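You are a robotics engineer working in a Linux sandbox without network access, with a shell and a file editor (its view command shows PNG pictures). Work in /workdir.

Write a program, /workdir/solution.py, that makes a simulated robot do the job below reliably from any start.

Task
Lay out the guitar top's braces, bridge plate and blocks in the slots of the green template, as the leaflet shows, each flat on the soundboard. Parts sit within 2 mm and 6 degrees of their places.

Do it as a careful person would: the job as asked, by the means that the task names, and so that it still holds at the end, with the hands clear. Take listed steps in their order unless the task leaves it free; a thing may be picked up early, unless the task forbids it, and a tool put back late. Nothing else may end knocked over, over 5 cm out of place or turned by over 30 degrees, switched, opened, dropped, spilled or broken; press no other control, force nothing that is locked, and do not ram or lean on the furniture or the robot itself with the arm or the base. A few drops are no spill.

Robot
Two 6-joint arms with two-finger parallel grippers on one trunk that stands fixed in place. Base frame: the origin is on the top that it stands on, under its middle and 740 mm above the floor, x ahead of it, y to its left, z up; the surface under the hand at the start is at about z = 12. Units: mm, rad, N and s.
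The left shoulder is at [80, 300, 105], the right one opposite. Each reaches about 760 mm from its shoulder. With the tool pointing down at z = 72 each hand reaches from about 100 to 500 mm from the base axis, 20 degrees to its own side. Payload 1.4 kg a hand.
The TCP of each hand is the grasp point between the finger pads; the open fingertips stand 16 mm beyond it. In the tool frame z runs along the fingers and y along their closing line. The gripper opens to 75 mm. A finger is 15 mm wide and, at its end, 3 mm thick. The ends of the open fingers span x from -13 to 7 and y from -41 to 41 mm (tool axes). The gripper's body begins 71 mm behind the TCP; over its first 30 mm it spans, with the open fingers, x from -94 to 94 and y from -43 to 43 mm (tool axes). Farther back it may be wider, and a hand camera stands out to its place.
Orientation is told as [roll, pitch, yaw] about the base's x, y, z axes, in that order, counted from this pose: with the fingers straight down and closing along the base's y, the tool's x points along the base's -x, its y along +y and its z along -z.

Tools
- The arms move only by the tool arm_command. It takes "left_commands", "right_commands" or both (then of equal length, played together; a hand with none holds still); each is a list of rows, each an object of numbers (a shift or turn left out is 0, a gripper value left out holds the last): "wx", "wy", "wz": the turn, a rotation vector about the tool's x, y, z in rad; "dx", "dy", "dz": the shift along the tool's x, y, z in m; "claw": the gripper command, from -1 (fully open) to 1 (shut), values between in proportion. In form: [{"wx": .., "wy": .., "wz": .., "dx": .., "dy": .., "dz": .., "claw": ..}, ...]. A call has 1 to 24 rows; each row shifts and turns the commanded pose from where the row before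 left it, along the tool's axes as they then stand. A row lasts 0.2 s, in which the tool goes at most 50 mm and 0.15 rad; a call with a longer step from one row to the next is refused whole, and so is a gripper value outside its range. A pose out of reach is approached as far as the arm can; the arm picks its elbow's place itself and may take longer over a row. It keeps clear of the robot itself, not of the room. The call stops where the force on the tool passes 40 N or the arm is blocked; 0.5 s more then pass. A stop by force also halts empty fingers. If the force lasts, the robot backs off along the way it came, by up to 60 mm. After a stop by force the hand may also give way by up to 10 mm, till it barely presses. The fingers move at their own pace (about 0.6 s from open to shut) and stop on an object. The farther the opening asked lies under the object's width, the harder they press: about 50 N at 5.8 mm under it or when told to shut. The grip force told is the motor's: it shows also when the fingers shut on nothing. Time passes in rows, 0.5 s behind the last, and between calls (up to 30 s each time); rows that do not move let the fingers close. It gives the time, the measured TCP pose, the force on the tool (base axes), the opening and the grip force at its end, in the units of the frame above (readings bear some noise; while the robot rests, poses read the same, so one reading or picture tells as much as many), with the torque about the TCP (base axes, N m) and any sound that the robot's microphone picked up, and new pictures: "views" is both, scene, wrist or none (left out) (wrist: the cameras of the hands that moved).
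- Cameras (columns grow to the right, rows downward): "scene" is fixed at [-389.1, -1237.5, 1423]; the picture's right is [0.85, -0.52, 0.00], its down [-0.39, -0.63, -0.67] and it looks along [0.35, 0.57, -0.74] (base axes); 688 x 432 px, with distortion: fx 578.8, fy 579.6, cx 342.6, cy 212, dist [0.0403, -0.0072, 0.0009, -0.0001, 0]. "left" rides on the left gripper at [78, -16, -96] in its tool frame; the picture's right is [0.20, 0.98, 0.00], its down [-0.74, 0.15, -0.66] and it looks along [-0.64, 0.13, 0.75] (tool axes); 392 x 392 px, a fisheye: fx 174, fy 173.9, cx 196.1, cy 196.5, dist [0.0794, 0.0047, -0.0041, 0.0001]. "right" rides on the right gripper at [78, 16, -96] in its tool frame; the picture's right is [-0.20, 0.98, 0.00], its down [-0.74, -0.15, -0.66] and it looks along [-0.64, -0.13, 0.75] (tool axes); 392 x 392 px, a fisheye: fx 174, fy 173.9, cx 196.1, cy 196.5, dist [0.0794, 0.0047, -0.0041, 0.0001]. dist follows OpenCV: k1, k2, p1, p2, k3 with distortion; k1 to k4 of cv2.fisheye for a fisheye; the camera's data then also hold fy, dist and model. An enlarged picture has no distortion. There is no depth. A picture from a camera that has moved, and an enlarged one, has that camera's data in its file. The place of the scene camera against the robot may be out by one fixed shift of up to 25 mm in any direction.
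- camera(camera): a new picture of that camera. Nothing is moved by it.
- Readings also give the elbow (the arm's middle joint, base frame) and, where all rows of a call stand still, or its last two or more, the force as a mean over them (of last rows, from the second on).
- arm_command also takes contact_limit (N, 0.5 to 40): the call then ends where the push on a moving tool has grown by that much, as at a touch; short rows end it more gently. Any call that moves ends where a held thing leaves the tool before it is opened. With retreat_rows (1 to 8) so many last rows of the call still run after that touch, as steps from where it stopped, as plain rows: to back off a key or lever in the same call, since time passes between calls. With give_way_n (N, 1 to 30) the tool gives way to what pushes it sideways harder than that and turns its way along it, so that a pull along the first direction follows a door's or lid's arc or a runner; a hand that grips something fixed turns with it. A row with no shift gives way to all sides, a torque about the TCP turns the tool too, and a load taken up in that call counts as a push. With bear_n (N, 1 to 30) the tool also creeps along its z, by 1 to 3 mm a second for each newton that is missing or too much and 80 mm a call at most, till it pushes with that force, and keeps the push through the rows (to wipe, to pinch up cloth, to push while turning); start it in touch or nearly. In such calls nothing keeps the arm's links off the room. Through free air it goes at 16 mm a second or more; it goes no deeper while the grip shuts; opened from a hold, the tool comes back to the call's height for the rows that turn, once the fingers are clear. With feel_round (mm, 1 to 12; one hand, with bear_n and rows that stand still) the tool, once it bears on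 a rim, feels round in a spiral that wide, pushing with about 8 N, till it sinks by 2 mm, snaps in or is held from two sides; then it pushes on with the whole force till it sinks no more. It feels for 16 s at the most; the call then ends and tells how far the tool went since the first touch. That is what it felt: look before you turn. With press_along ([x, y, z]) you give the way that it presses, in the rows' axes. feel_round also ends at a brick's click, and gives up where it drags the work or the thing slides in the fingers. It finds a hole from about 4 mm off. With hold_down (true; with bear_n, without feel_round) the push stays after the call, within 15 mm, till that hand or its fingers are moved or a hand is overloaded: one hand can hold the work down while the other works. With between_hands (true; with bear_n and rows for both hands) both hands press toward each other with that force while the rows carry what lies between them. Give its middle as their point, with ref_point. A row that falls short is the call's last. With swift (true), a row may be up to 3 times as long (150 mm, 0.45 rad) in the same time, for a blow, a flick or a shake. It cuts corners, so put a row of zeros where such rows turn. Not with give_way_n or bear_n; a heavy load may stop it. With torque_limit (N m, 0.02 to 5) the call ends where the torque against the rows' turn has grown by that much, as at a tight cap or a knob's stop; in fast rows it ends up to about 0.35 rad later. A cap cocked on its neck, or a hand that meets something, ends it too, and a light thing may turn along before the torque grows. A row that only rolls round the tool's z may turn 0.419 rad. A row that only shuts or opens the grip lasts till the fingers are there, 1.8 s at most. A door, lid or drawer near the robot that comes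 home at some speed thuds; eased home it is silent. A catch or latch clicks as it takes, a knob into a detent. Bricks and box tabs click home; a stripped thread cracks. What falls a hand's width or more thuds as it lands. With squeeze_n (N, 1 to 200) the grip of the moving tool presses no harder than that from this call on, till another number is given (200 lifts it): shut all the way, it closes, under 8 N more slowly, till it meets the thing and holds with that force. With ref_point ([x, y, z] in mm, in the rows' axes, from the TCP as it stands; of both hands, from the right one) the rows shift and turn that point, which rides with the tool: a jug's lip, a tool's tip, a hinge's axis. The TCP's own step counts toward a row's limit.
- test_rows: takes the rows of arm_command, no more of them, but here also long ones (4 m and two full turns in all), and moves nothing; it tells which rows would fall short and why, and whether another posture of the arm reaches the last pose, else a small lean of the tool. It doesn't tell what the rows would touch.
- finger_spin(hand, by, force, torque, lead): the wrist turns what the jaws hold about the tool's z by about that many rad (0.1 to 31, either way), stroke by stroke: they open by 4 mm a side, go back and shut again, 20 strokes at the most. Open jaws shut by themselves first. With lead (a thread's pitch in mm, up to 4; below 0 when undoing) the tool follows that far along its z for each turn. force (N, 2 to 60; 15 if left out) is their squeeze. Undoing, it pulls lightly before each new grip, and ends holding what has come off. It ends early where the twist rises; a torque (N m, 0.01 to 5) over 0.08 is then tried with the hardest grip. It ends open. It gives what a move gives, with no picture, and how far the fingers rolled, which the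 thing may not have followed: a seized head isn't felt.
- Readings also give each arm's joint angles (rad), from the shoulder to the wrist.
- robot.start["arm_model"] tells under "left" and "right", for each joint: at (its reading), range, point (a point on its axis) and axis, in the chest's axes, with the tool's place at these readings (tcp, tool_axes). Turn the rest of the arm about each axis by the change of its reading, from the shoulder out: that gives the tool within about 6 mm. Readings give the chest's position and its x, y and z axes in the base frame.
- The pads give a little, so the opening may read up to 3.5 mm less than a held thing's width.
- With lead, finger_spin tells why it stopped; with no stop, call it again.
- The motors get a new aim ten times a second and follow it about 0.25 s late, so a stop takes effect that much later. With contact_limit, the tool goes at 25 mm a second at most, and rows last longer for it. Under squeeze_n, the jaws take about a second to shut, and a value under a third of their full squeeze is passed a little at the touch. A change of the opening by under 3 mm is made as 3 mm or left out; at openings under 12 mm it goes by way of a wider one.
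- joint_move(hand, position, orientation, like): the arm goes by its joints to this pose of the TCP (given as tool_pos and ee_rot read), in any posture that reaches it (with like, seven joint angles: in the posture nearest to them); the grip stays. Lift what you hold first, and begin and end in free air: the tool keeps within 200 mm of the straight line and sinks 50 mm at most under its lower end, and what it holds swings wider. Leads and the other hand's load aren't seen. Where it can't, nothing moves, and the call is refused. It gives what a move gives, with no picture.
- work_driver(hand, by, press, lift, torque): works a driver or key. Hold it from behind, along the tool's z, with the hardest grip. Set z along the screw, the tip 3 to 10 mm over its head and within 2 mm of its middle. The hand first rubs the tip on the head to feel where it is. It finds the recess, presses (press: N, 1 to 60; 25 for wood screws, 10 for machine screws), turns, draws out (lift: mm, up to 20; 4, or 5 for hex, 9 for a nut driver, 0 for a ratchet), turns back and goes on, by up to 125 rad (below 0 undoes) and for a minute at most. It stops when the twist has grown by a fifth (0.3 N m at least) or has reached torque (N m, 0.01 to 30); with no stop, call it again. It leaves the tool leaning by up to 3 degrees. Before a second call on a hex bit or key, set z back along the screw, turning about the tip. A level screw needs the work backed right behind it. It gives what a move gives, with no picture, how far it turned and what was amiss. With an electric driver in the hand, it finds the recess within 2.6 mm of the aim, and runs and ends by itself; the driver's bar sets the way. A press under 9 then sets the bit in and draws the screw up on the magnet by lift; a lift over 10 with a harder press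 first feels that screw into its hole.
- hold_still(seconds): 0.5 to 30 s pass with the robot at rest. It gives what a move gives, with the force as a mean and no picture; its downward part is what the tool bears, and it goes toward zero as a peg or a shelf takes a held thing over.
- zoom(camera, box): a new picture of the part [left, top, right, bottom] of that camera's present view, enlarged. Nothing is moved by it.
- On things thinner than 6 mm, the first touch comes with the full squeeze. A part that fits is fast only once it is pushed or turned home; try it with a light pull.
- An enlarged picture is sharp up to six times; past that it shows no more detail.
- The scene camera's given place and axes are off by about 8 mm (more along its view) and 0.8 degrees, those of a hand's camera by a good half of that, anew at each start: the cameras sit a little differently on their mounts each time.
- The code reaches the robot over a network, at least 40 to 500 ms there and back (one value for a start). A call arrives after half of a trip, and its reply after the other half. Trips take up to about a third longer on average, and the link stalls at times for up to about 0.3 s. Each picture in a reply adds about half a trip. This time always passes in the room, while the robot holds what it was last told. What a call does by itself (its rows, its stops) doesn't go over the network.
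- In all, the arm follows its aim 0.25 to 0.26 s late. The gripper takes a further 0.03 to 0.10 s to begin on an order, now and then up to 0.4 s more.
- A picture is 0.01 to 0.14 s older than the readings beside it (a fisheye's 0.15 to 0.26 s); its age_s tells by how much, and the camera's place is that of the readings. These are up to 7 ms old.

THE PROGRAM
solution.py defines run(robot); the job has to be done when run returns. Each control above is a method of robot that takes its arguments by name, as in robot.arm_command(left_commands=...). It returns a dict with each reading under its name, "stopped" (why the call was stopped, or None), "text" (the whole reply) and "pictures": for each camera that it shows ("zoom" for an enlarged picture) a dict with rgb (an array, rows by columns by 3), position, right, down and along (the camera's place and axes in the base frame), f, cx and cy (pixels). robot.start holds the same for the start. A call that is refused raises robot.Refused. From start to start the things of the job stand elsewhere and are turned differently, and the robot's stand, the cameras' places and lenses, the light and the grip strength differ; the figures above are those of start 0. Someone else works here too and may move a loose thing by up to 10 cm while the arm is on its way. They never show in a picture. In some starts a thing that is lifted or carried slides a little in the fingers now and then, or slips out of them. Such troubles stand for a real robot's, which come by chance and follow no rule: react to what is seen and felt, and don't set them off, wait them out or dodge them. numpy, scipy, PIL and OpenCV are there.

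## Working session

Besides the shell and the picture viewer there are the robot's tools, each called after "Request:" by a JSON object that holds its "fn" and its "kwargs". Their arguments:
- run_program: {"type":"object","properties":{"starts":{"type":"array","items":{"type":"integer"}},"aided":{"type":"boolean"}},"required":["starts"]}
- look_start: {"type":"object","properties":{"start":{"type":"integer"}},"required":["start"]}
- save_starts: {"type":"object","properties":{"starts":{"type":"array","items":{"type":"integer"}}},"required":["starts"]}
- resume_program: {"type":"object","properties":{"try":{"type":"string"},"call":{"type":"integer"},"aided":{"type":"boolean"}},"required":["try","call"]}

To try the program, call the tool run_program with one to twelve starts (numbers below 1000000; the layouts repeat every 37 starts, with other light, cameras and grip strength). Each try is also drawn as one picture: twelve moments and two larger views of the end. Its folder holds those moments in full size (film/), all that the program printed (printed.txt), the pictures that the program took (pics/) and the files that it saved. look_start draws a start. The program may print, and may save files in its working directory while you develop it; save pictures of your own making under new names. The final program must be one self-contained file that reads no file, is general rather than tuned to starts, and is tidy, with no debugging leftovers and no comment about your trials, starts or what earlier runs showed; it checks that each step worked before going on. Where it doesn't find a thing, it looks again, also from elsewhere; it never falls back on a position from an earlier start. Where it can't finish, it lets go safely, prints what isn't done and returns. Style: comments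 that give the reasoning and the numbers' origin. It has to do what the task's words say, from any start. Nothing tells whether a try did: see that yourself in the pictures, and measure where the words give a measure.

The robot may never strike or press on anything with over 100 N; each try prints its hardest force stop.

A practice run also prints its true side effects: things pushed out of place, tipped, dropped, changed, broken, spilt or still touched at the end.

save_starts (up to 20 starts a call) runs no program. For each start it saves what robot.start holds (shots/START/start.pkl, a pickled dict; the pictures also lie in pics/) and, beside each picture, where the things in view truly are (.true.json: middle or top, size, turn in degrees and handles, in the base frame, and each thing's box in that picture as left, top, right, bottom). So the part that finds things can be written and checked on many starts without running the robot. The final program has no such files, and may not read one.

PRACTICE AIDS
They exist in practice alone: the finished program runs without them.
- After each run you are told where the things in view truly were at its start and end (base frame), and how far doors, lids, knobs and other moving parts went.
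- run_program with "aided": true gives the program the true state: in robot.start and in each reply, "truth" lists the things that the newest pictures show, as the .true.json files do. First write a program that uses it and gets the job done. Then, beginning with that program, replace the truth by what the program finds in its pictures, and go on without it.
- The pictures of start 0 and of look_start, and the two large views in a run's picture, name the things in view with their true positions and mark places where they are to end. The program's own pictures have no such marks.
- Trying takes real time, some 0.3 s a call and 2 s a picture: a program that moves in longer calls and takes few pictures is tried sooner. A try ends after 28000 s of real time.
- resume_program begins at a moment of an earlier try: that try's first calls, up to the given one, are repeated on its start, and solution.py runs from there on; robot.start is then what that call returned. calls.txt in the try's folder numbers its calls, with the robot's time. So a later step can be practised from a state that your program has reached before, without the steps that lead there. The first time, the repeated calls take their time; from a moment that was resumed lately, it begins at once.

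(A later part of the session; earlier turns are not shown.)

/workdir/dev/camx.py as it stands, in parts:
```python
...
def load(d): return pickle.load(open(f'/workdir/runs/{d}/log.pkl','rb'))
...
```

View /workdir/dev/z142.png

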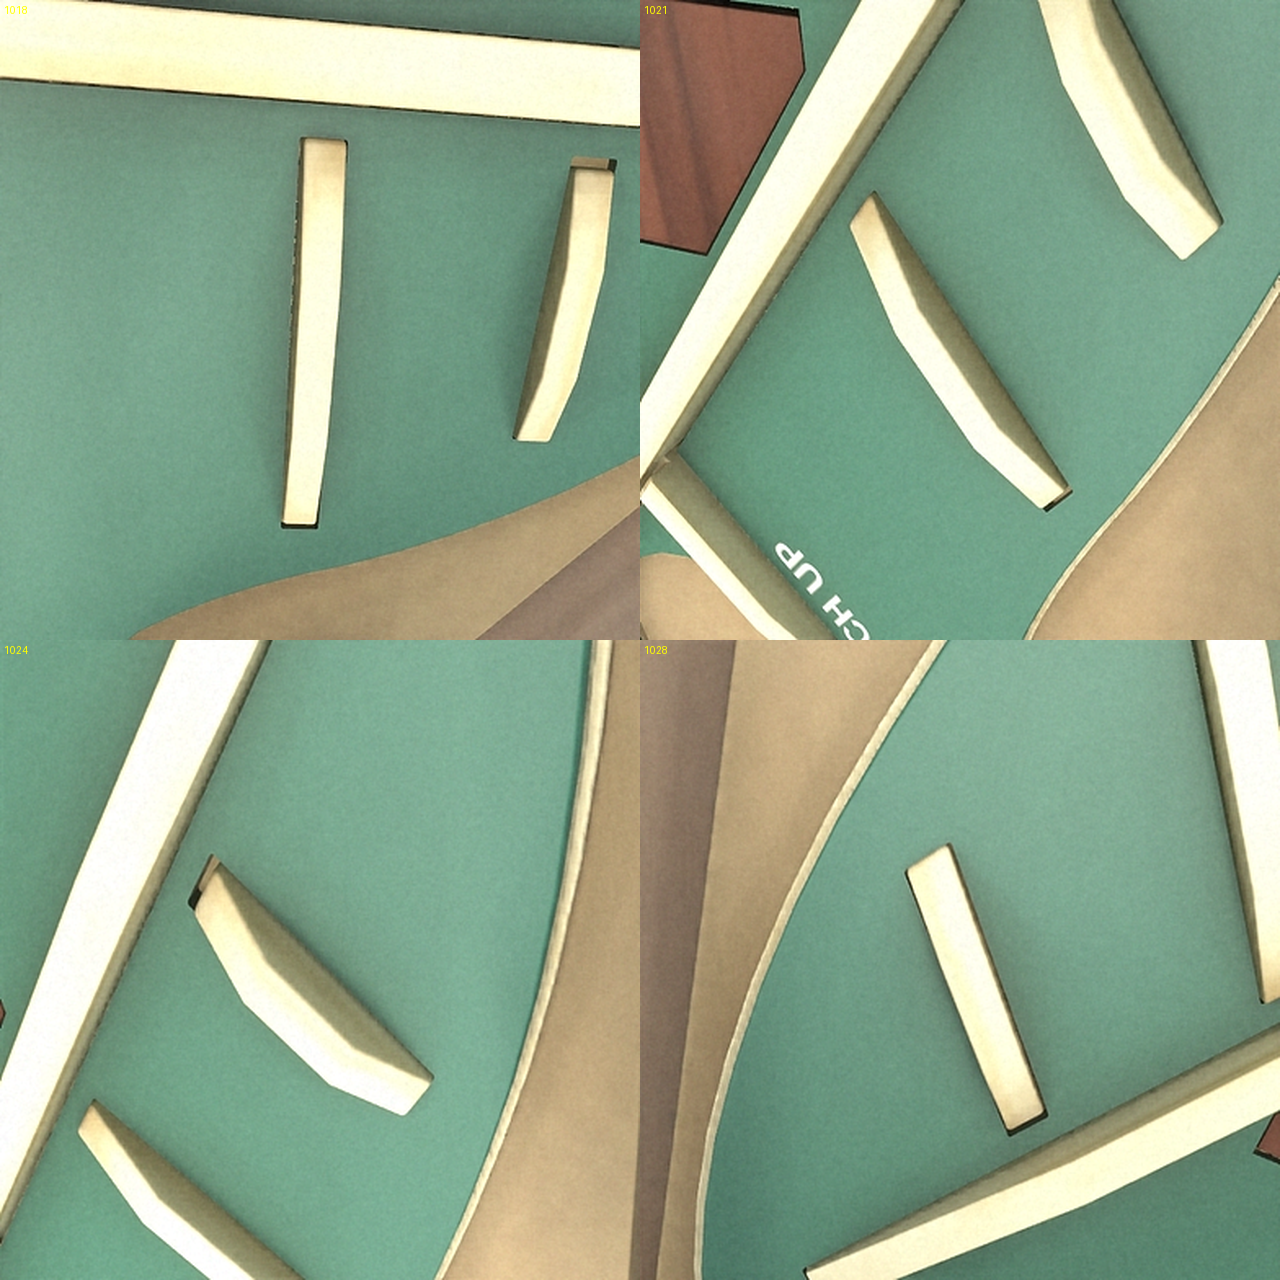

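```bash
cd /workdir && cat src/80_job*
```

```text
# ----------------------------------------------------------------------------------------------
# The job
# ----------------------------------------------------------------------------------------------

Way = collections.namedtuple("Way", "arm grasps seat")  # the grasps with which an arm can seat a part
Carry = collections.namedtuple("Carry", "cost arm grasp goal", defaults=(np.inf, None, None, None))


def cheapest(carries):
    return min(carries, key=lambda carry: carry.cost, default=Carry())


def thinned(grasps, count):
    """About so many of the grasps: all of the best, and ever fewer of the worse."""
    if len(grasps) <= count:
        return grasps
    return grasps[np.unique(np.geomspace(1, len(grasps), count).round().astype(int)) - 1]


def next_stance(stance):
    """The stance to bring a part into: upright, or first onto its side if it is upside down."""
    return next(other for other in stance.shape.stances if other.up @ stance.up >= 0)


def resting(taken, stance):
    """The pose in which a part, taken up in one stance, is let go to lie in another.

    A hand cannot swing a low part through a full right angle, but gravity does the last 14 degrees.
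    """
    short = 0.25 * (not stance.shape.tall) * stance.pose[:3, :3] @ taken.up
    rest = aligning(UP + short, UP) @ stance.pose
    return shift(z=-lowest(stance.shape, rest)) @ rest


def off_floor(grasps, rest):
    """Those of the grasps that keep the hand off the floor while the part rests like this."""
    balls = hand_balls(grasps[0].stance.width)
    return grasps[(place_each(rest @ inverse(grasps.grip), balls[:, :3])[..., 2] - balls[:, 3]).min(1) > -2.5]


class Job(Handler):
    """Decides which hand takes which part where."""

    RELAY_COST = 3.0  # of laying a part down and taking it anew, in the units of a grasp's cost
    DETOUR_COST = 100.0  # of doing so where it cannot yet be seated from
    AWKWARD_COST = 4.5  # a grasp that costs more meets a small part so slantwise that it may topple it

    def __init__(self, robot):
        super().__init__(robot)
        self.draws = collections.Counter()  # how often the part for each slot was drawn nearer

    def ways_to_seat(self, part, slot, slack=0.0):
        ways = []
        for arm, seat in itertools.product(self.arms, slot.seats):
            pose, grasps = self.template_pose @ seat, grasps_of(part.shape.stances[0], True)
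            grasps = grasps[self.can_put(arm, part, pose, grasps, slack)]
            leads = np.mean([self.can_lead(arm, part, pose, grasps.grip, lead, slack=slack)
                             for lead in part.shape.leads], 0)
            grasps.cost += 2 * (1 - leads) + 4 * np.maximum(0.4 - arm.room(arm.solve(pose @ grasps.tool)), 0)
            if leads.any():
                ways.append(Way(arm, best_first(grasps[leads > 0]), seat))
        return ways

    def ways_to_raise(self, stance):
        """Ways to swing a toppled part into its next stance."""
        rest = resting(stance, next_stance(stance))
        swings = [off_floor(grasps_of(each, False), rest) for each in stance.shape.stances_at(stance.pose)]
        return [Way(arm, grasps[grasps.square], None) for arm in self.arms for grasps in swings if grasps.square.any()]

    def holds(self, part, slack):
        """Pairs of an arm and grasps with which it can take a part from where it lies."""
        holds = []
        for arm, stance in itertools.product(self.arms, part.stances):
            grasps = grasps_of(stance, False)
            grasps = grasps[arm.room(arm.solve(part.pose @ grasps.tool)) > 0.05]
            if not slack:
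                grasps = best_first(np.concatenate([grasps[grasps.square], thinned(grasps[~grasps.square], 3000)]))
            holds.append((arm, grasps[self.can_take(arm, part, part.pose, grasps, slack)]))
        return [(arm, grasps) for arm, grasps in holds if len(grasps)]

    def get_at(self, part, slot):
        """Holds on a part, closer to tall things if need be. Where all are awkward, draw it nearer and give None."""
        awkward = []
        for slack in (0, 10, 20):
            holds = self.holds(part, slack)
            if any(grasps.cost[0] < self.AWKWARD_COST for _, grasps in holds):
                return holds
            if self.draws[slot] < 4 and self.draw_nearer(part, slack):
                self.draws[slot] += 1
                return None
            awkward = awkward or holds
        return awkward

    def free_spots(self, part, rest):
        """Poses for a part that rests like this on bare bench, and a cost for how tight it is there."""
        space, cells = self.space, self.space.cells
        vacated = part.shape.distance(place(inverse(part.pose), cells + 3 * UP)) < 18
        vacated &= part.lowest < 4 and not part.served
        room = np.minimum.reduce([distance_transform_edt(space.bare | vacated, space.CELL) - space.CELL / 2,
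                                  space.distance_to_board(cells), space.distance_to_parts(cells, part),
                                  space.distance_to_base(cells)])
        reach = np.min([norm(cells - arm.linkage.foot) for arm in self.arms], 0)
        handy = (170 < reach) & (reach < 560) & (norm(cells) > 175) & (cells[..., 0] > 20)  # and clear of the mast
        middles = cells[(room > 15) & handy]
        yaws = np.radians(np.arange(0, 360, 10)) + self.random.uniform(0, 1, (len(middles), 1))
        spots = flat_pose(middles[:, :1], middles[:, 1:2], 0, yaws).reshape(-1, 4, 4) @ rest
        margins = space.look_up(room, place_each(spots, part.shape.outline)).min(1)
        chosen = self.random.permutation(np.flatnonzero(margins > 12))[:2000]
        return spots[chosen], (np.maximum(30 - margins[chosen], 0) / 10) ** 2

    def best_grasps(self, check, arm, part, spots, grasps):
        """For each spot, the cost of the best grasp that passes a check (infinite if none does), and that grasp."""
        grasps = thinned(grasps, 40)
        reached = arm.room(arm.solve(lifted(part.shape, spots)[:, None] @ inverse(grasps.grip))) > 0.15
        costs, best = np.full(len(spots), np.inf), np.zeros(len(spots), int)
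        for _ in range(3):
            rows = np.flatnonzero(reached.any(1) & (costs == np.inf))
            best[rows] = reached[rows].argmax(1)
            reached[rows, best[rows]] = False
            costs[rows] = np.where(check(arm, part, spots[rows], grasps[best[rows]]), grasps.cost[best[rows]], np.inf)
        return costs, grasps[best]

    def plan_relay(self, part, holds, stance, ways):
        """Where to lay a part in a stance so that it can go on from there, or at least lies nearer to both arms."""
        rest = resting(holds[0][1][0].stance, stance)
        spots, costs = self.free_spots(part, rest)
        settled = spots @ inverse(rest) @ stance.pose
        onward = [self.best_grasps(self.can_take, way.arm, part, settled, way.grasps)[0]
                  for way in (ways if stance.upright else self.ways_to_raise(stance))]
        detour = self.DETOUR_COST + np.max([norm(spots[:, :3, 3] - arm.linkage.foot) for arm in self.arms], 0) / 20
        costs += np.min([detour, *onward], 0) + norm(spots[:, :3, 3] - part.middle) / 500 + self.RELAY_COST
        carries = []
        for arm, grasps in holds:
            grasps = off_floor(grasps, rest)
            if len(grasps):
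                extras, best = self.best_grasps(self.can_put, arm, part, spots, grasps)
                carries += [Carry(cost + extra / 2, arm, grasp, spot)
                            for cost, extra, grasp, spot in zip(costs, extras, best, spots) if extra < np.inf]
        return cheapest(carries)

    def is_free(self, part, spot):
        """Look whether a spot is still bare."""
        covered = self.space.bare & (part.shape.distance(place(inverse(spot), self.space.cells)) < 5)
        self.take_in(self.look_with_either(place(spot, part.shape.corners), 230).look())
        return self.space.bare[covered].all()

    def relay(self, part, holds, stance, ways, limit=np.inf):
        """Move a part to a better place on the bench, if that can be done at a cost under the limit."""
        for _ in range(8):
            carry = self.plan_relay(part, holds, stance, ways)
            if carry.cost >= limit:
                break
            log('plan relay', part.shape.name, limit, carry.cost, carry.arm.side, carry.grasp.square, carry.grasp.cost, pp(carry.grasp.tool), carry.grasp.stance.width, pp(carry.goal))  #DEV
            if self.is_free(part, carry.goal):
                self.pick(carry.arm, part, carry.grasp)
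                self.lay_down(carry.arm, carry.goal)
                if carry.grasp.stance.up @ stance.up < 1:  # it may have fallen over again
                    self.lose(part)
                return True
        return False

    def put_away(self, arm, ways=()):
        """Lay the held part down wherever there is room."""
        held = np.rec.array([(np.eye(4), arm.grip, arm.stance, 0, 0, False, 0)], GRASP)
        carry = self.plan_relay(arm.part, [(arm, held)], arm.stance, ways)
        if carry.arm is None:
            raise Setback(f"no room to lay the {arm.part.shape.name} down")
        self.lay_down(arm, carry.goal)

    def plan_handover(self, part, giver, grasps):
        """How the other hand can take a bar from the giver, across the next side: a carry and that hand's grasp.

        The bar is held out half way round, so that each hand leans 45 degrees to its own side.
        """
        taker, count, stance = self.other(giver), 20000, next_stance(grasps[0].stance)
        gives, takes = (self.random.choice(each[each.square], count).view(np.recarray)
                        for each in (grasps, grasps_of(stance, False)))
        middles = self.random.uniform((180, -150, 75, 0), (450, 150, 120, 2 * np.pi), (count, 4))
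        poses = flat_pose(*middles.T) @ aligning(stance.up + grasps[0].stance.up, UP)
        wrists = [place_each(poses @ each.tool, arm.linkage.wrist_in_tool[None])[:, 0]
                  for arm, each in ((giver, gives), (taker, takes))]
        apart = (wrists[0] - wrists[1])[:, 1]
        spacing = abs(gives.tool[:, 0, 3] - takes.tool[:, 0, 3])
        costs = gives.cost + takes.cost - abs(apart) / 100 - np.minimum(spacing, 60) / 10
        rows = np.flatnonzero((apart * np.sign(giver.linkage.foot[1]) > 200) & (spacing > 40))
        rows = rows[self.can_put(giver, part, poses[rows], gives[rows])
                    & self.can_take(taker, part, poses[rows], takes[rows])]
        return [(Carry(costs[row], giver, gives[row], poses[row]), takes[row]) for row in rows]

    def hand_over(self, part, holds, ways):
        """Turn a toppled bar that is too long to be taken by its ends, if both hands can get at it."""
        plans = [plan for arm, grasps in holds if grasps.square.any() for plan in self.plan_handover(part, arm, grasps)]
        if plans:
            carry, grasp = min(plans, key=lambda plan: plan[0].cost)
            log('plan handover', part.shape.name, len(plans), carry.cost, carry.arm.side, pp(carry.grasp.tool), pp(grasp.tool), pp(carry.goal))  #DEV
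            self.pick(carry.arm, part, carry.grasp)
            self.travel(carry.arm, carry.arm.solve(carry.goal @ inverse(carry.arm.grip)))
            self.pick(self.other(carry.arm), part, grasp)
            self.put_away(self.other(carry.arm), ways)
        return bool(plans)

    def advance(self, part, slot):
        """Carry a part once: to its slot if that can be done, else to a better place. Tells whether it was the slot."""
        barred = slot is UPPER_SLOT and LOWER_SLOT in self.open_slots()
        if self.sits(part, slot) and not barred:
            return True
        if part.shape.thin and part.rubs < 3 and abs(self.offsets(part, slot)).max() < 8:
            part.rubs += 1
            self.rub_home(part, self.nearest_seat(part, slot))
            return True
        part.pose = shift(z=max(-part.lowest, 0)) @ part.pose  # it cannot lie in the bench, as it may seem to
        ways = self.ways_to_seat(part, slot) or self.ways_to_seat(part, slot, slack=12)
        stance, part.rubs = part.stances[0], 0
        if not ways:
            raise Setback(f"no hand gets to the slot of the {part.shape.name}")
        if not stance.upright:
            print(f"The {part.shape.name} has to be set upright.")
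        direct = cheapest(Carry(grasp.cost, arm, grasp, seat)
                          for arm, grasps, seat in ways if stance.upright and not part.served and not barred
                          for grasp in grasps[self.can_take(arm, part, part.pose, grasps)][:1])
        holds = self.get_at(part, slot) if direct.cost > self.RELAY_COST + 1 else []
        if holds is None:
            return False
        if holds and self.relay(part, holds, next_stance(stance), ways, direct.cost):
            return False
        if holds and not stance.upright and (self.relay(part, holds, stance, ways, self.DETOUR_COST)
                                             or self.hand_over(part, holds, ways)
                                             or self.relay(part, holds, stance, ways)):
            return False
        if direct.arm is None:
            raise Setback(f"no way to move the {part.shape.name}")
        log('plan direct', part.shape.name, direct.cost, direct.arm.side, pp(direct.grasp.grip))  #DEV
        self.pick(direct.arm, part, direct.grasp)
        self.seat_part(direct.arm, direct.goal)
        return True

    def free_hands(self):
        """Lift the empty hands, and lay down what is still held; where there is no room, just under the hand."""
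        for arm in sorted(self.arms, key=lambda arm: arm.part is not None):
            for attempt in range(6):
                with contextlib.suppress(Setback):
                    if arm.part is not None and attempt < 4:
                        arm.lift(lifted(arm.part.shape, arm.part.pose) @ inverse(arm.grip))
                        self.put_away(arm)
                    elif arm.part is not None:
                        arm.lower(shift(z=LOW_THINGS - arm.part.lowest) @ arm.tool, LOW_THINGS + 10)
                        self.let_go(arm)
                    elif arm.tool[2, 3] < 130:
                        self.let_go(arm)
                    break

    def loose(self, slot):
        """The nearest known part that would fit a slot and sits in none."""
        seat = self.template_pose @ slot.seat
        return min((part for part in self.parts if part.shape is slot.shape and part.slot is None),
                   key=lambda part: norm(seat[:3, 3] - part.middle), default=None)

    def find(self, slot):
        """A part for a slot. Search where one of its kind was lost; if then none is known, the whole bench afresh."""
        near = self.lost.pop(slot.shape, None)
        if near is not None:
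            self.doubt(near, 130)
        if near is not None or self.loose(slot) is None:
            self.search([slot.shape], near)
        if self.loose(slot) is None:
            self.doubt(self.template_pose[:3, 3], 2000)
            self.search([slot.shape], near)
        return self.loose(slot)

    def review(self, part, slot):
        """See what has come of carrying a part to a slot."""
        if norm((part.middle - self.nearest_seat(part, slot)[:3, 3])[:2]) < 20:
            self.inspect(part, slot)
        else:
            self.lose(part)
        if slot is UPPER_SLOT:  # its notch may have tipped the lower cross brace; then it has to come off again
            for lower in [other for other in self.parts if other.slot is LOWER_SLOT]:
                self.inspect(lower, LOWER_SLOT)
            if LOWER_SLOT in self.open_slots():
                part.slot = None
                self.find(slot)

    def open_slots(self):
        return [slot for slot in SLOTS if all(part.slot is not slot for part in self.parts)]

    def due_slots(self):
        """The open slots in the leaflet's order. The upper cross brace waits for the lower, or first makes way."""
        slots, upper = self.open_slots(), self.loose(UPPER_SLOT)
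        if LOWER_SLOT not in slots:
            return slots
        in_the_way = [UPPER_SLOT] if upper and TEMPLATE_HEIGHT in self.floor_under(upper.corners) else []
        return in_the_way + [slot for slot in slots if slot is not UPPER_SLOT]

    def fill_slots(self):
        """Get a part into each open slot, starting afresh from what is seen after each setback."""
        patience = dict.fromkeys(SLOTS, 30)  # a carry takes one from it, a setback three
        while slot := next((slot for slot in self.due_slots() if patience[slot] > 0), None):
            self.mind_bumps()
            part = self.find(slot)
            if part is None:
                patience[slot] = 0
                continue
            log('=====', SLOTS.index(slot), slot.shape.name, pp(part.pose))  #DEV
            self.arms[0].send([self.arms[0].aim]); checkpoint(self)  #DEV
            try:
                patience[slot] -= 1
                if not self.advance(part, slot):
                    continue
            except Setback as setback:
                log('SETBACK', sys.exc_info()[1])  #DEV
                print(f"Setback with the {slot.shape.name}: {setback}.")
                patience[slot] -= 2
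                self.free_hands()
            self.review(part, slot)

    def work(self):
        """Fill the slots in the leaflet's order, check them all, and go over what is amiss again."""
        self.begin()
        self.search(SHAPES)
        for slot in SLOTS:
            if slot.shape.tall:  # a block that is not known could be knocked over by what is carried past
                self.find(slot)
        compare(self.parts)  #DEV
        for _ in range(3):
            self.fill_slots()
            log('===== check')  #DEV
            for part in sorted((part for part in self.parts if part.slot), key=lambda part: SLOTS.index(part.slot)):
                self.review(part, part.slot)
            if not self.open_slots():
                break

    def withdraw(self):
        for arm in self.arms * 2:
            with contextlib.suppress(Setback):
                self.park(arm)


def run(robot):
    job = Job(robot)
    job = restore(robot)[0] or job  #DEV
    try:
        job.work()
    except Setback as setback:
        print(f"Stopped: {setback}.")
    job.withdraw()
    left = [slot.shape.name for slot in job.open_slots()]
    print(f"Not in their slots: {', '.join(left)}." if left else "All parts sit in their slots.")
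```

```bash
cd /workdir && for s in 142 135 138; do echo == $s; tail -12 runs/074_start$s/calls.txt | cut -c1-130; done
cat > solution.py <<'EOF'
def run(robot):
    seen = {}
    for camera in ("right", "left", "scene"):
        for thing in robot.camera(camera=camera).get("truth", []):
            text = str({k: v for k, v in thing.items() if k in ("name", "middle", "turn", "turn_deg", "turned", "tilt")})
            if any(word in text for word in ("brace", "bar'", "block", "bridge")):
                seen[text] = 1
    print("\n".join(seen))
EOF
```

```text
== 142
989 1923.3 s zoom
990 1923.4 s camera
991 1927.5 s arm_command
992 1932.9 s arm_command
993 1935.5 s arm_command
994 1935.7 s zoom
995 1935.8 s camera
996 1939.6 s arm_command
997 1939.7 s zoom
998 1939.9 s camera
999 1945.8 s arm_command
1000 1948.8 s arm_command
== 135
845 1554.1 s zoom
846 1554.2 s camera
847 1558.5 s arm_command
848 1558.6 s zoom
849 1558.7 s camera
850 1564.2 s arm_command
851 1564.3 s zoom
852 1564.4 s camera
853 1568.7 s arm_command
854 1568.8 s zoom
855 1568.9 s camera
856 1571.8 s arm_command
== 138
1083 2336.7 s arm_command
1084 2337.1 s zoom
1085 2337.6 s camera
1086 2344.0 s arm_command
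1087 2345.4 s arm_command
1088 2345.7 s zoom
1089 2346.2 s camera
1090 2350.6 s arm_command
1091 2350.9 s zoom
1092 2351.4 s camera
1093 2357.4 s arm_command
1094 2358.6 s arm_command
```

Request:
{"fn": "resume_program", "kwargs": {"try": "074_start142", "call": 998, "aided": true}}

```text
start 142: the program ran to its end; ended at 1940 s after 3 calls; force stops 0; side effects: none; picture: runs/075_start142/film.png
truly, at the start (base frame, mm): lower cross brace middle [428.0, 189.0, 8.0], turned -1.0 degrees; upper cross brace middle [350.0, -314.0, 8.0], turned 2.0 degrees; transverse bar middle [322.0, 250.0, 8.0], turned 0.0 degrees; flat brace middle [279.0, 290.0, 11.0], turned 0.0 degrees; long tone bar middle [239.0, -531.0, 7.0], turned 168.0 degrees; short tone bar middle [210.0, -389.0, 7.0], turned 32.0 degrees; long finger brace middle [123.0, 180.0, 6.0], turned -94.0 degrees; short finger brace middle [407.0, 289.0, 6.0], turned -179.0 degrees; long finger brace middle [310.0, -388.0, 6.0], turned 112.0 degrees; short finger brace middle [468.0, -426.0, 6.0], turned 53.0 degrees; bridge plate middle [419.0, -397.0, 10.0], turned 0.0 degrees; neck block middle [83.0, 66.0, 29.0], turned -88.0 degrees; end block middle [358.0, 346.0, 33.0], turned -40.0 degrees; maple spacer middle [359.0, 485.0, 5.0], turned -87.0 degrees; pole piece middle [299.0, 475.0, 19.0], turned -90.0 degrees; pole piece middle [254.0, 475.0, 19.0], turned -90.0 degrees
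truly, at the end (base frame, mm): lower cross brace middle [382.0, -58.0, 23.0], turned -45.0 degrees; upper cross brace middle [326.0, -59.0, 23.0], turned -135.0 degrees; transverse bar middle [354.0, 84.0, 23.0], turned 0.0 degrees; flat brace middle [353.0, 107.0, 18.0], turned 0.0 degrees; long tone bar middle [341.0, -155.0, 22.0], turned -160.0 degrees; short tone bar middle [383.0, -182.0, 22.0], turned 20.0 degrees; short finger brace middle [241.0, -101.0, 21.0], turned 135.0 degrees; long finger brace middle [441.0, -63.0, 21.0], turned -135.0 degrees; short finger brace middle [467.0, -101.0, 21.0], turned 45.0 degrees; bridge plate middle [354.0, -89.0, 17.0], turned -90.0 degrees; neck block middle [354.0, 132.0, 44.0], turned 90.0 degrees; end block middle [354.0, -238.0, 48.0], turned 90.0 degrees; leaflet middle [617.0, -89.0, 133.0], turned -91.0 degrees; pole piece middle [254.0, 475.0, 19.0], turned -90.0 degrees; pole piece middle [254.0, 515.0, 19.0], turned -90.0 degrees; pole piece middle [254.0, 555.0, 19.0], turned -90.0 degrees
{'name': 'lower cross brace', 'tilt': 0}
{'name': 'upper cross brace', 'tilt': 0}
{'name': 'transverse bar', 'tilt': 0}
{'name': 'flat brace', 'tilt': 0}
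{'name': 'long tone bar', 'tilt': 0}
{'name': 'short tone bar', 'tilt': 0}
{'name': 'long finger brace', 'tilt': 0}
{'name': 'short finger brace', 'tilt': 0}
{'name': 'bridge plate', 'tilt': 0}
{'name': 'neck block', 'tilt': 0}
{'name': 'end block', 'tilt': 0}
```

Request:
{"fn": "resume_program", "kwargs": {"try": "074_start135", "call": 852, "aided": true}}

```text
start 135: the program ran to its end; ended at 1565 s after 3 calls; force stops 0; side effects: none; picture: runs/076_start135/film.png
truly, at the start (base frame, mm): lower cross brace middle [360.0, -7.0, 8.0], turned 9.0 degrees; upper cross brace middle [380.0, -488.0, 8.0], turned -175.0 degrees; transverse bar middle [286.0, 46.0, 8.0], turned -3.0 degrees; flat brace middle [399.0, 143.0, 3.0], turned -8.0 degrees; long tone bar middle [65.0, -484.0, 7.0], turned -78.0 degrees; short tone bar middle [154.0, -577.0, 7.0], turned -97.0 degrees; long finger brace middle [181.0, 118.0, 6.0], turned 58.0 degrees; short finger brace middle [122.0, -77.0, 6.0], turned 66.0 degrees; long finger brace middle [326.0, -653.0, 6.0], turned -108.0 degrees; short finger brace middle [189.0, -473.0, 6.0], turned 160.0 degrees; bridge plate middle [419.0, -597.0, 10.0], turned 0.0 degrees; neck block middle [116.0, 67.0, 29.0], turned -53.0 degrees; end block middle [553.0, 113.0, 33.0], turned -34.0 degrees; pickup cover middle [429.0, 340.0, 12.0], turned -95.0 degrees; maple spacer middle [359.0, 285.0, 5.0], turned -87.0 degrees; pole piece middle [299.0, 315.0, 19.0], turned -90.0 degrees
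truly, at the end (base frame, mm): lower cross brace middle [382.0, -258.0, 23.0], turned -45.0 degrees; upper cross brace middle [326.0, -258.0, 23.0], turned -135.0 degrees; transverse bar middle [353.0, -116.0, 23.0], turned 0.0 degrees; flat brace middle [354.0, -93.0, 18.0], turned -180.0 degrees; long tone bar middle [341.0, -355.0, 22.0], turned 20.0 degrees; short tone bar middle [384.0, -382.0, 22.0], turned 20.0 degrees; long finger brace middle [268.0, -263.0, 21.0], turned -45.0 degrees; short finger brace middle [242.0, -302.0, 21.0], turned -45.0 degrees; long finger brace middle [440.0, -262.0, 21.0], turned 45.0 degrees; short finger brace middle [467.0, -301.0, 21.0], turned -135.0 degrees; bridge plate middle [354.0, -289.0, 17.0], turned -90.0 degrees; neck block middle [354.0, -67.0, 44.0], turned 90.0 degrees; end block middle [354.0, -438.0, 48.0], turned 90.0 degrees; bar magnet middle [247.0, 530.0, 5.0], turned -86.0 degrees; pole piece middle [254.0, 355.0, 19.0], turned -90.0 degrees; pole piece middle [254.0, 315.0, 19.0], turned -90.0 degrees
{'name': 'lower cross brace', 'tilt': 0}
{'name': 'upper cross brace', 'tilt': 0}
{'name': 'transverse bar', 'tilt': 0}
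{'name': 'flat brace', 'tilt': 0}
{'name': 'long tone bar', 'tilt': 0}
{'name': 'short tone bar', 'tilt': 0}
{'name': 'long finger brace', 'tilt': 0}
{'name': 'short finger brace', 'tilt': 0}
{'name': 'bridge plate', 'tilt': 0}
{'name': 'neck block', 'tilt': 0}
{'name': 'end block', 'tilt': 0}
```

Request:
{"fn": "resume_program", "kwargs": {"try": "074_start138", "call": 1085, "aided": true}}

```text
start 138: the program ran to its end; ended at 2339 s after 3 calls; force stops 0; side effects: none; picture: runs/077_start138/film.png
truly, at the start (base frame, mm): lower cross brace middle [524.0, 36.0, 8.0], turned -95.0 degrees; upper cross brace middle [91.0, -755.0, 8.0], turned -70.0 degrees; transverse bar middle [110.0, 125.0, 8.0], turned -163.0 degrees; flat brace middle [242.0, -76.0, 3.0], turned 8.0 degrees; long tone bar middle [364.0, -859.0, 7.0], turned 10.0 degrees; short tone bar middle [247.0, -614.0, 7.0], turned 175.0 degrees; short finger brace middle [287.0, -4.0, 8.0], turned 52.0 degrees; long finger brace middle [508.0, -817.0, 6.0], turned 139.0 degrees; short finger brace middle [159.0, -428.0, 6.0], turned 23.0 degrees; bridge plate middle [419.0, -697.0, 10.0], turned 0.0 degrees; neck block middle [412.0, 110.0, 29.0], turned -104.0 degrees; end block middle [389.0, -63.0, 33.0], turned -33.0 degrees; pickup cover middle [429.0, 240.0, 12.0], turned -95.0 degrees; maple spacer middle [359.0, 285.0, 5.0], turned -93.0 degrees; pole piece middle [299.0, 295.0, 19.0], turned -90.0 degrees; pole piece middle [299.0, 255.0, 19.0], turned -90.0 degrees
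truly, at the end (base frame, mm): lower cross brace middle [382.0, -358.0, 23.0], turned -45.0 degrees; upper cross brace middle [326.0, -358.0, 23.0], turned -135.0 degrees; transverse bar middle [354.0, -216.0, 23.0], turned -180.0 degrees; flat brace middle [353.0, -193.0, 18.0], turned -180.0 degrees; long tone bar middle [341.0, -455.0, 22.0], turned -160.0 degrees; short tone bar middle [384.0, -482.0, 22.0], turned -160.0 degrees; long finger brace middle [440.0, -363.0, 21.0], turned -135.0 degrees; short finger brace middle [241.0, -401.0, 21.0], turned -45.0 degrees; long finger brace middle [267.0, -362.0, 21.0], turned 135.0 degrees; short finger brace middle [466.0, -401.0, 21.0], turned -135.0 degrees; bridge plate middle [354.0, -389.0, 17.0], turned -91.0 degrees; neck block middle [354.0, -167.0, 44.0], turned -90.0 degrees; end block middle [354.0, -538.0, 48.0], turned -90.0 degrees; pole piece middle [254.0, 175.0, 19.0], turned -90.0 degrees; pole piece middle [299.0, 175.0, 19.0], turned -90.0 degrees; bar magnet middle [247.0, 430.0, 5.0], turned -86.0 degrees
{'name': 'lower cross brace', 'tilt': 0}
{'name': 'upper cross brace', 'tilt': 0}
{'name': 'transverse bar', 'tilt': 0}
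{'name': 'flat brace', 'tilt': 0}
{'name': 'long tone bar', 'tilt': 0}
{'name': 'short tone bar', 'tilt': 0}
{'name': 'long finger brace', 'tilt': 0}
{'name': 'short finger brace', 'tilt': 0}
{'name': 'bridge plate', 'tilt': 0}
{'name': 'neck block', 'tilt': 0}
{'name': 'end block', 'tilt': 0}
```

```bash
cd /workdir && cp dev/final_074.py solution.py && cmp solution.py runs/074_start145/solution.py && echo "final restored"; ls runs/075_start142/pics | tail; python - <<'EOF'
import glob, json
for f in sorted(glob.glob('runs/075_start142/pics/*.true.json'))[-4:]:
    d=json.load(open(f))
    things=d if isinstance(d,list) else next(v for v in d.values() if isinstance(v,list))
    for t in things:
        if 'long finger' in t.get('name',''): print(f.split('/')[-1], {k:v for k,v in t.items() if k not in('box','size')})
EOF
grep -n "#" solution.py | grep -i "start \?[0-9]\|trial\|earlier run\|debug\|TODO" | head; grep -n "print(" solution.py
```

```text
final restored
1063_right.json
1063_right.png
1064_right.json
1064_right.png
1065_left.json
1065_left.png
1066_scene.json
1066_scene.png
1268:        def footprint(side, middle, foot, margin=0):
1272:                                 key=lambda guess: (unseen[footprint(*guess)] - 0.3).sum())
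1273:        inside = footprint(side, middle, foot, 15)
1275:            covered = footprint(side, middle, foot, 5) | footprint(side, middle, 0, 15) & unseen  # also its shade
2456:            print(f"The {part.shape.name} has to be set upright.")
2546:                print(f"Setback with the {slot.shape.name}: {setback}.")
2576:        print(f"Stopped: {setback}.")
2579:    print(f"Not in their slots: {', '.join(left)}." if left else "All parts sit in their slots.")
```

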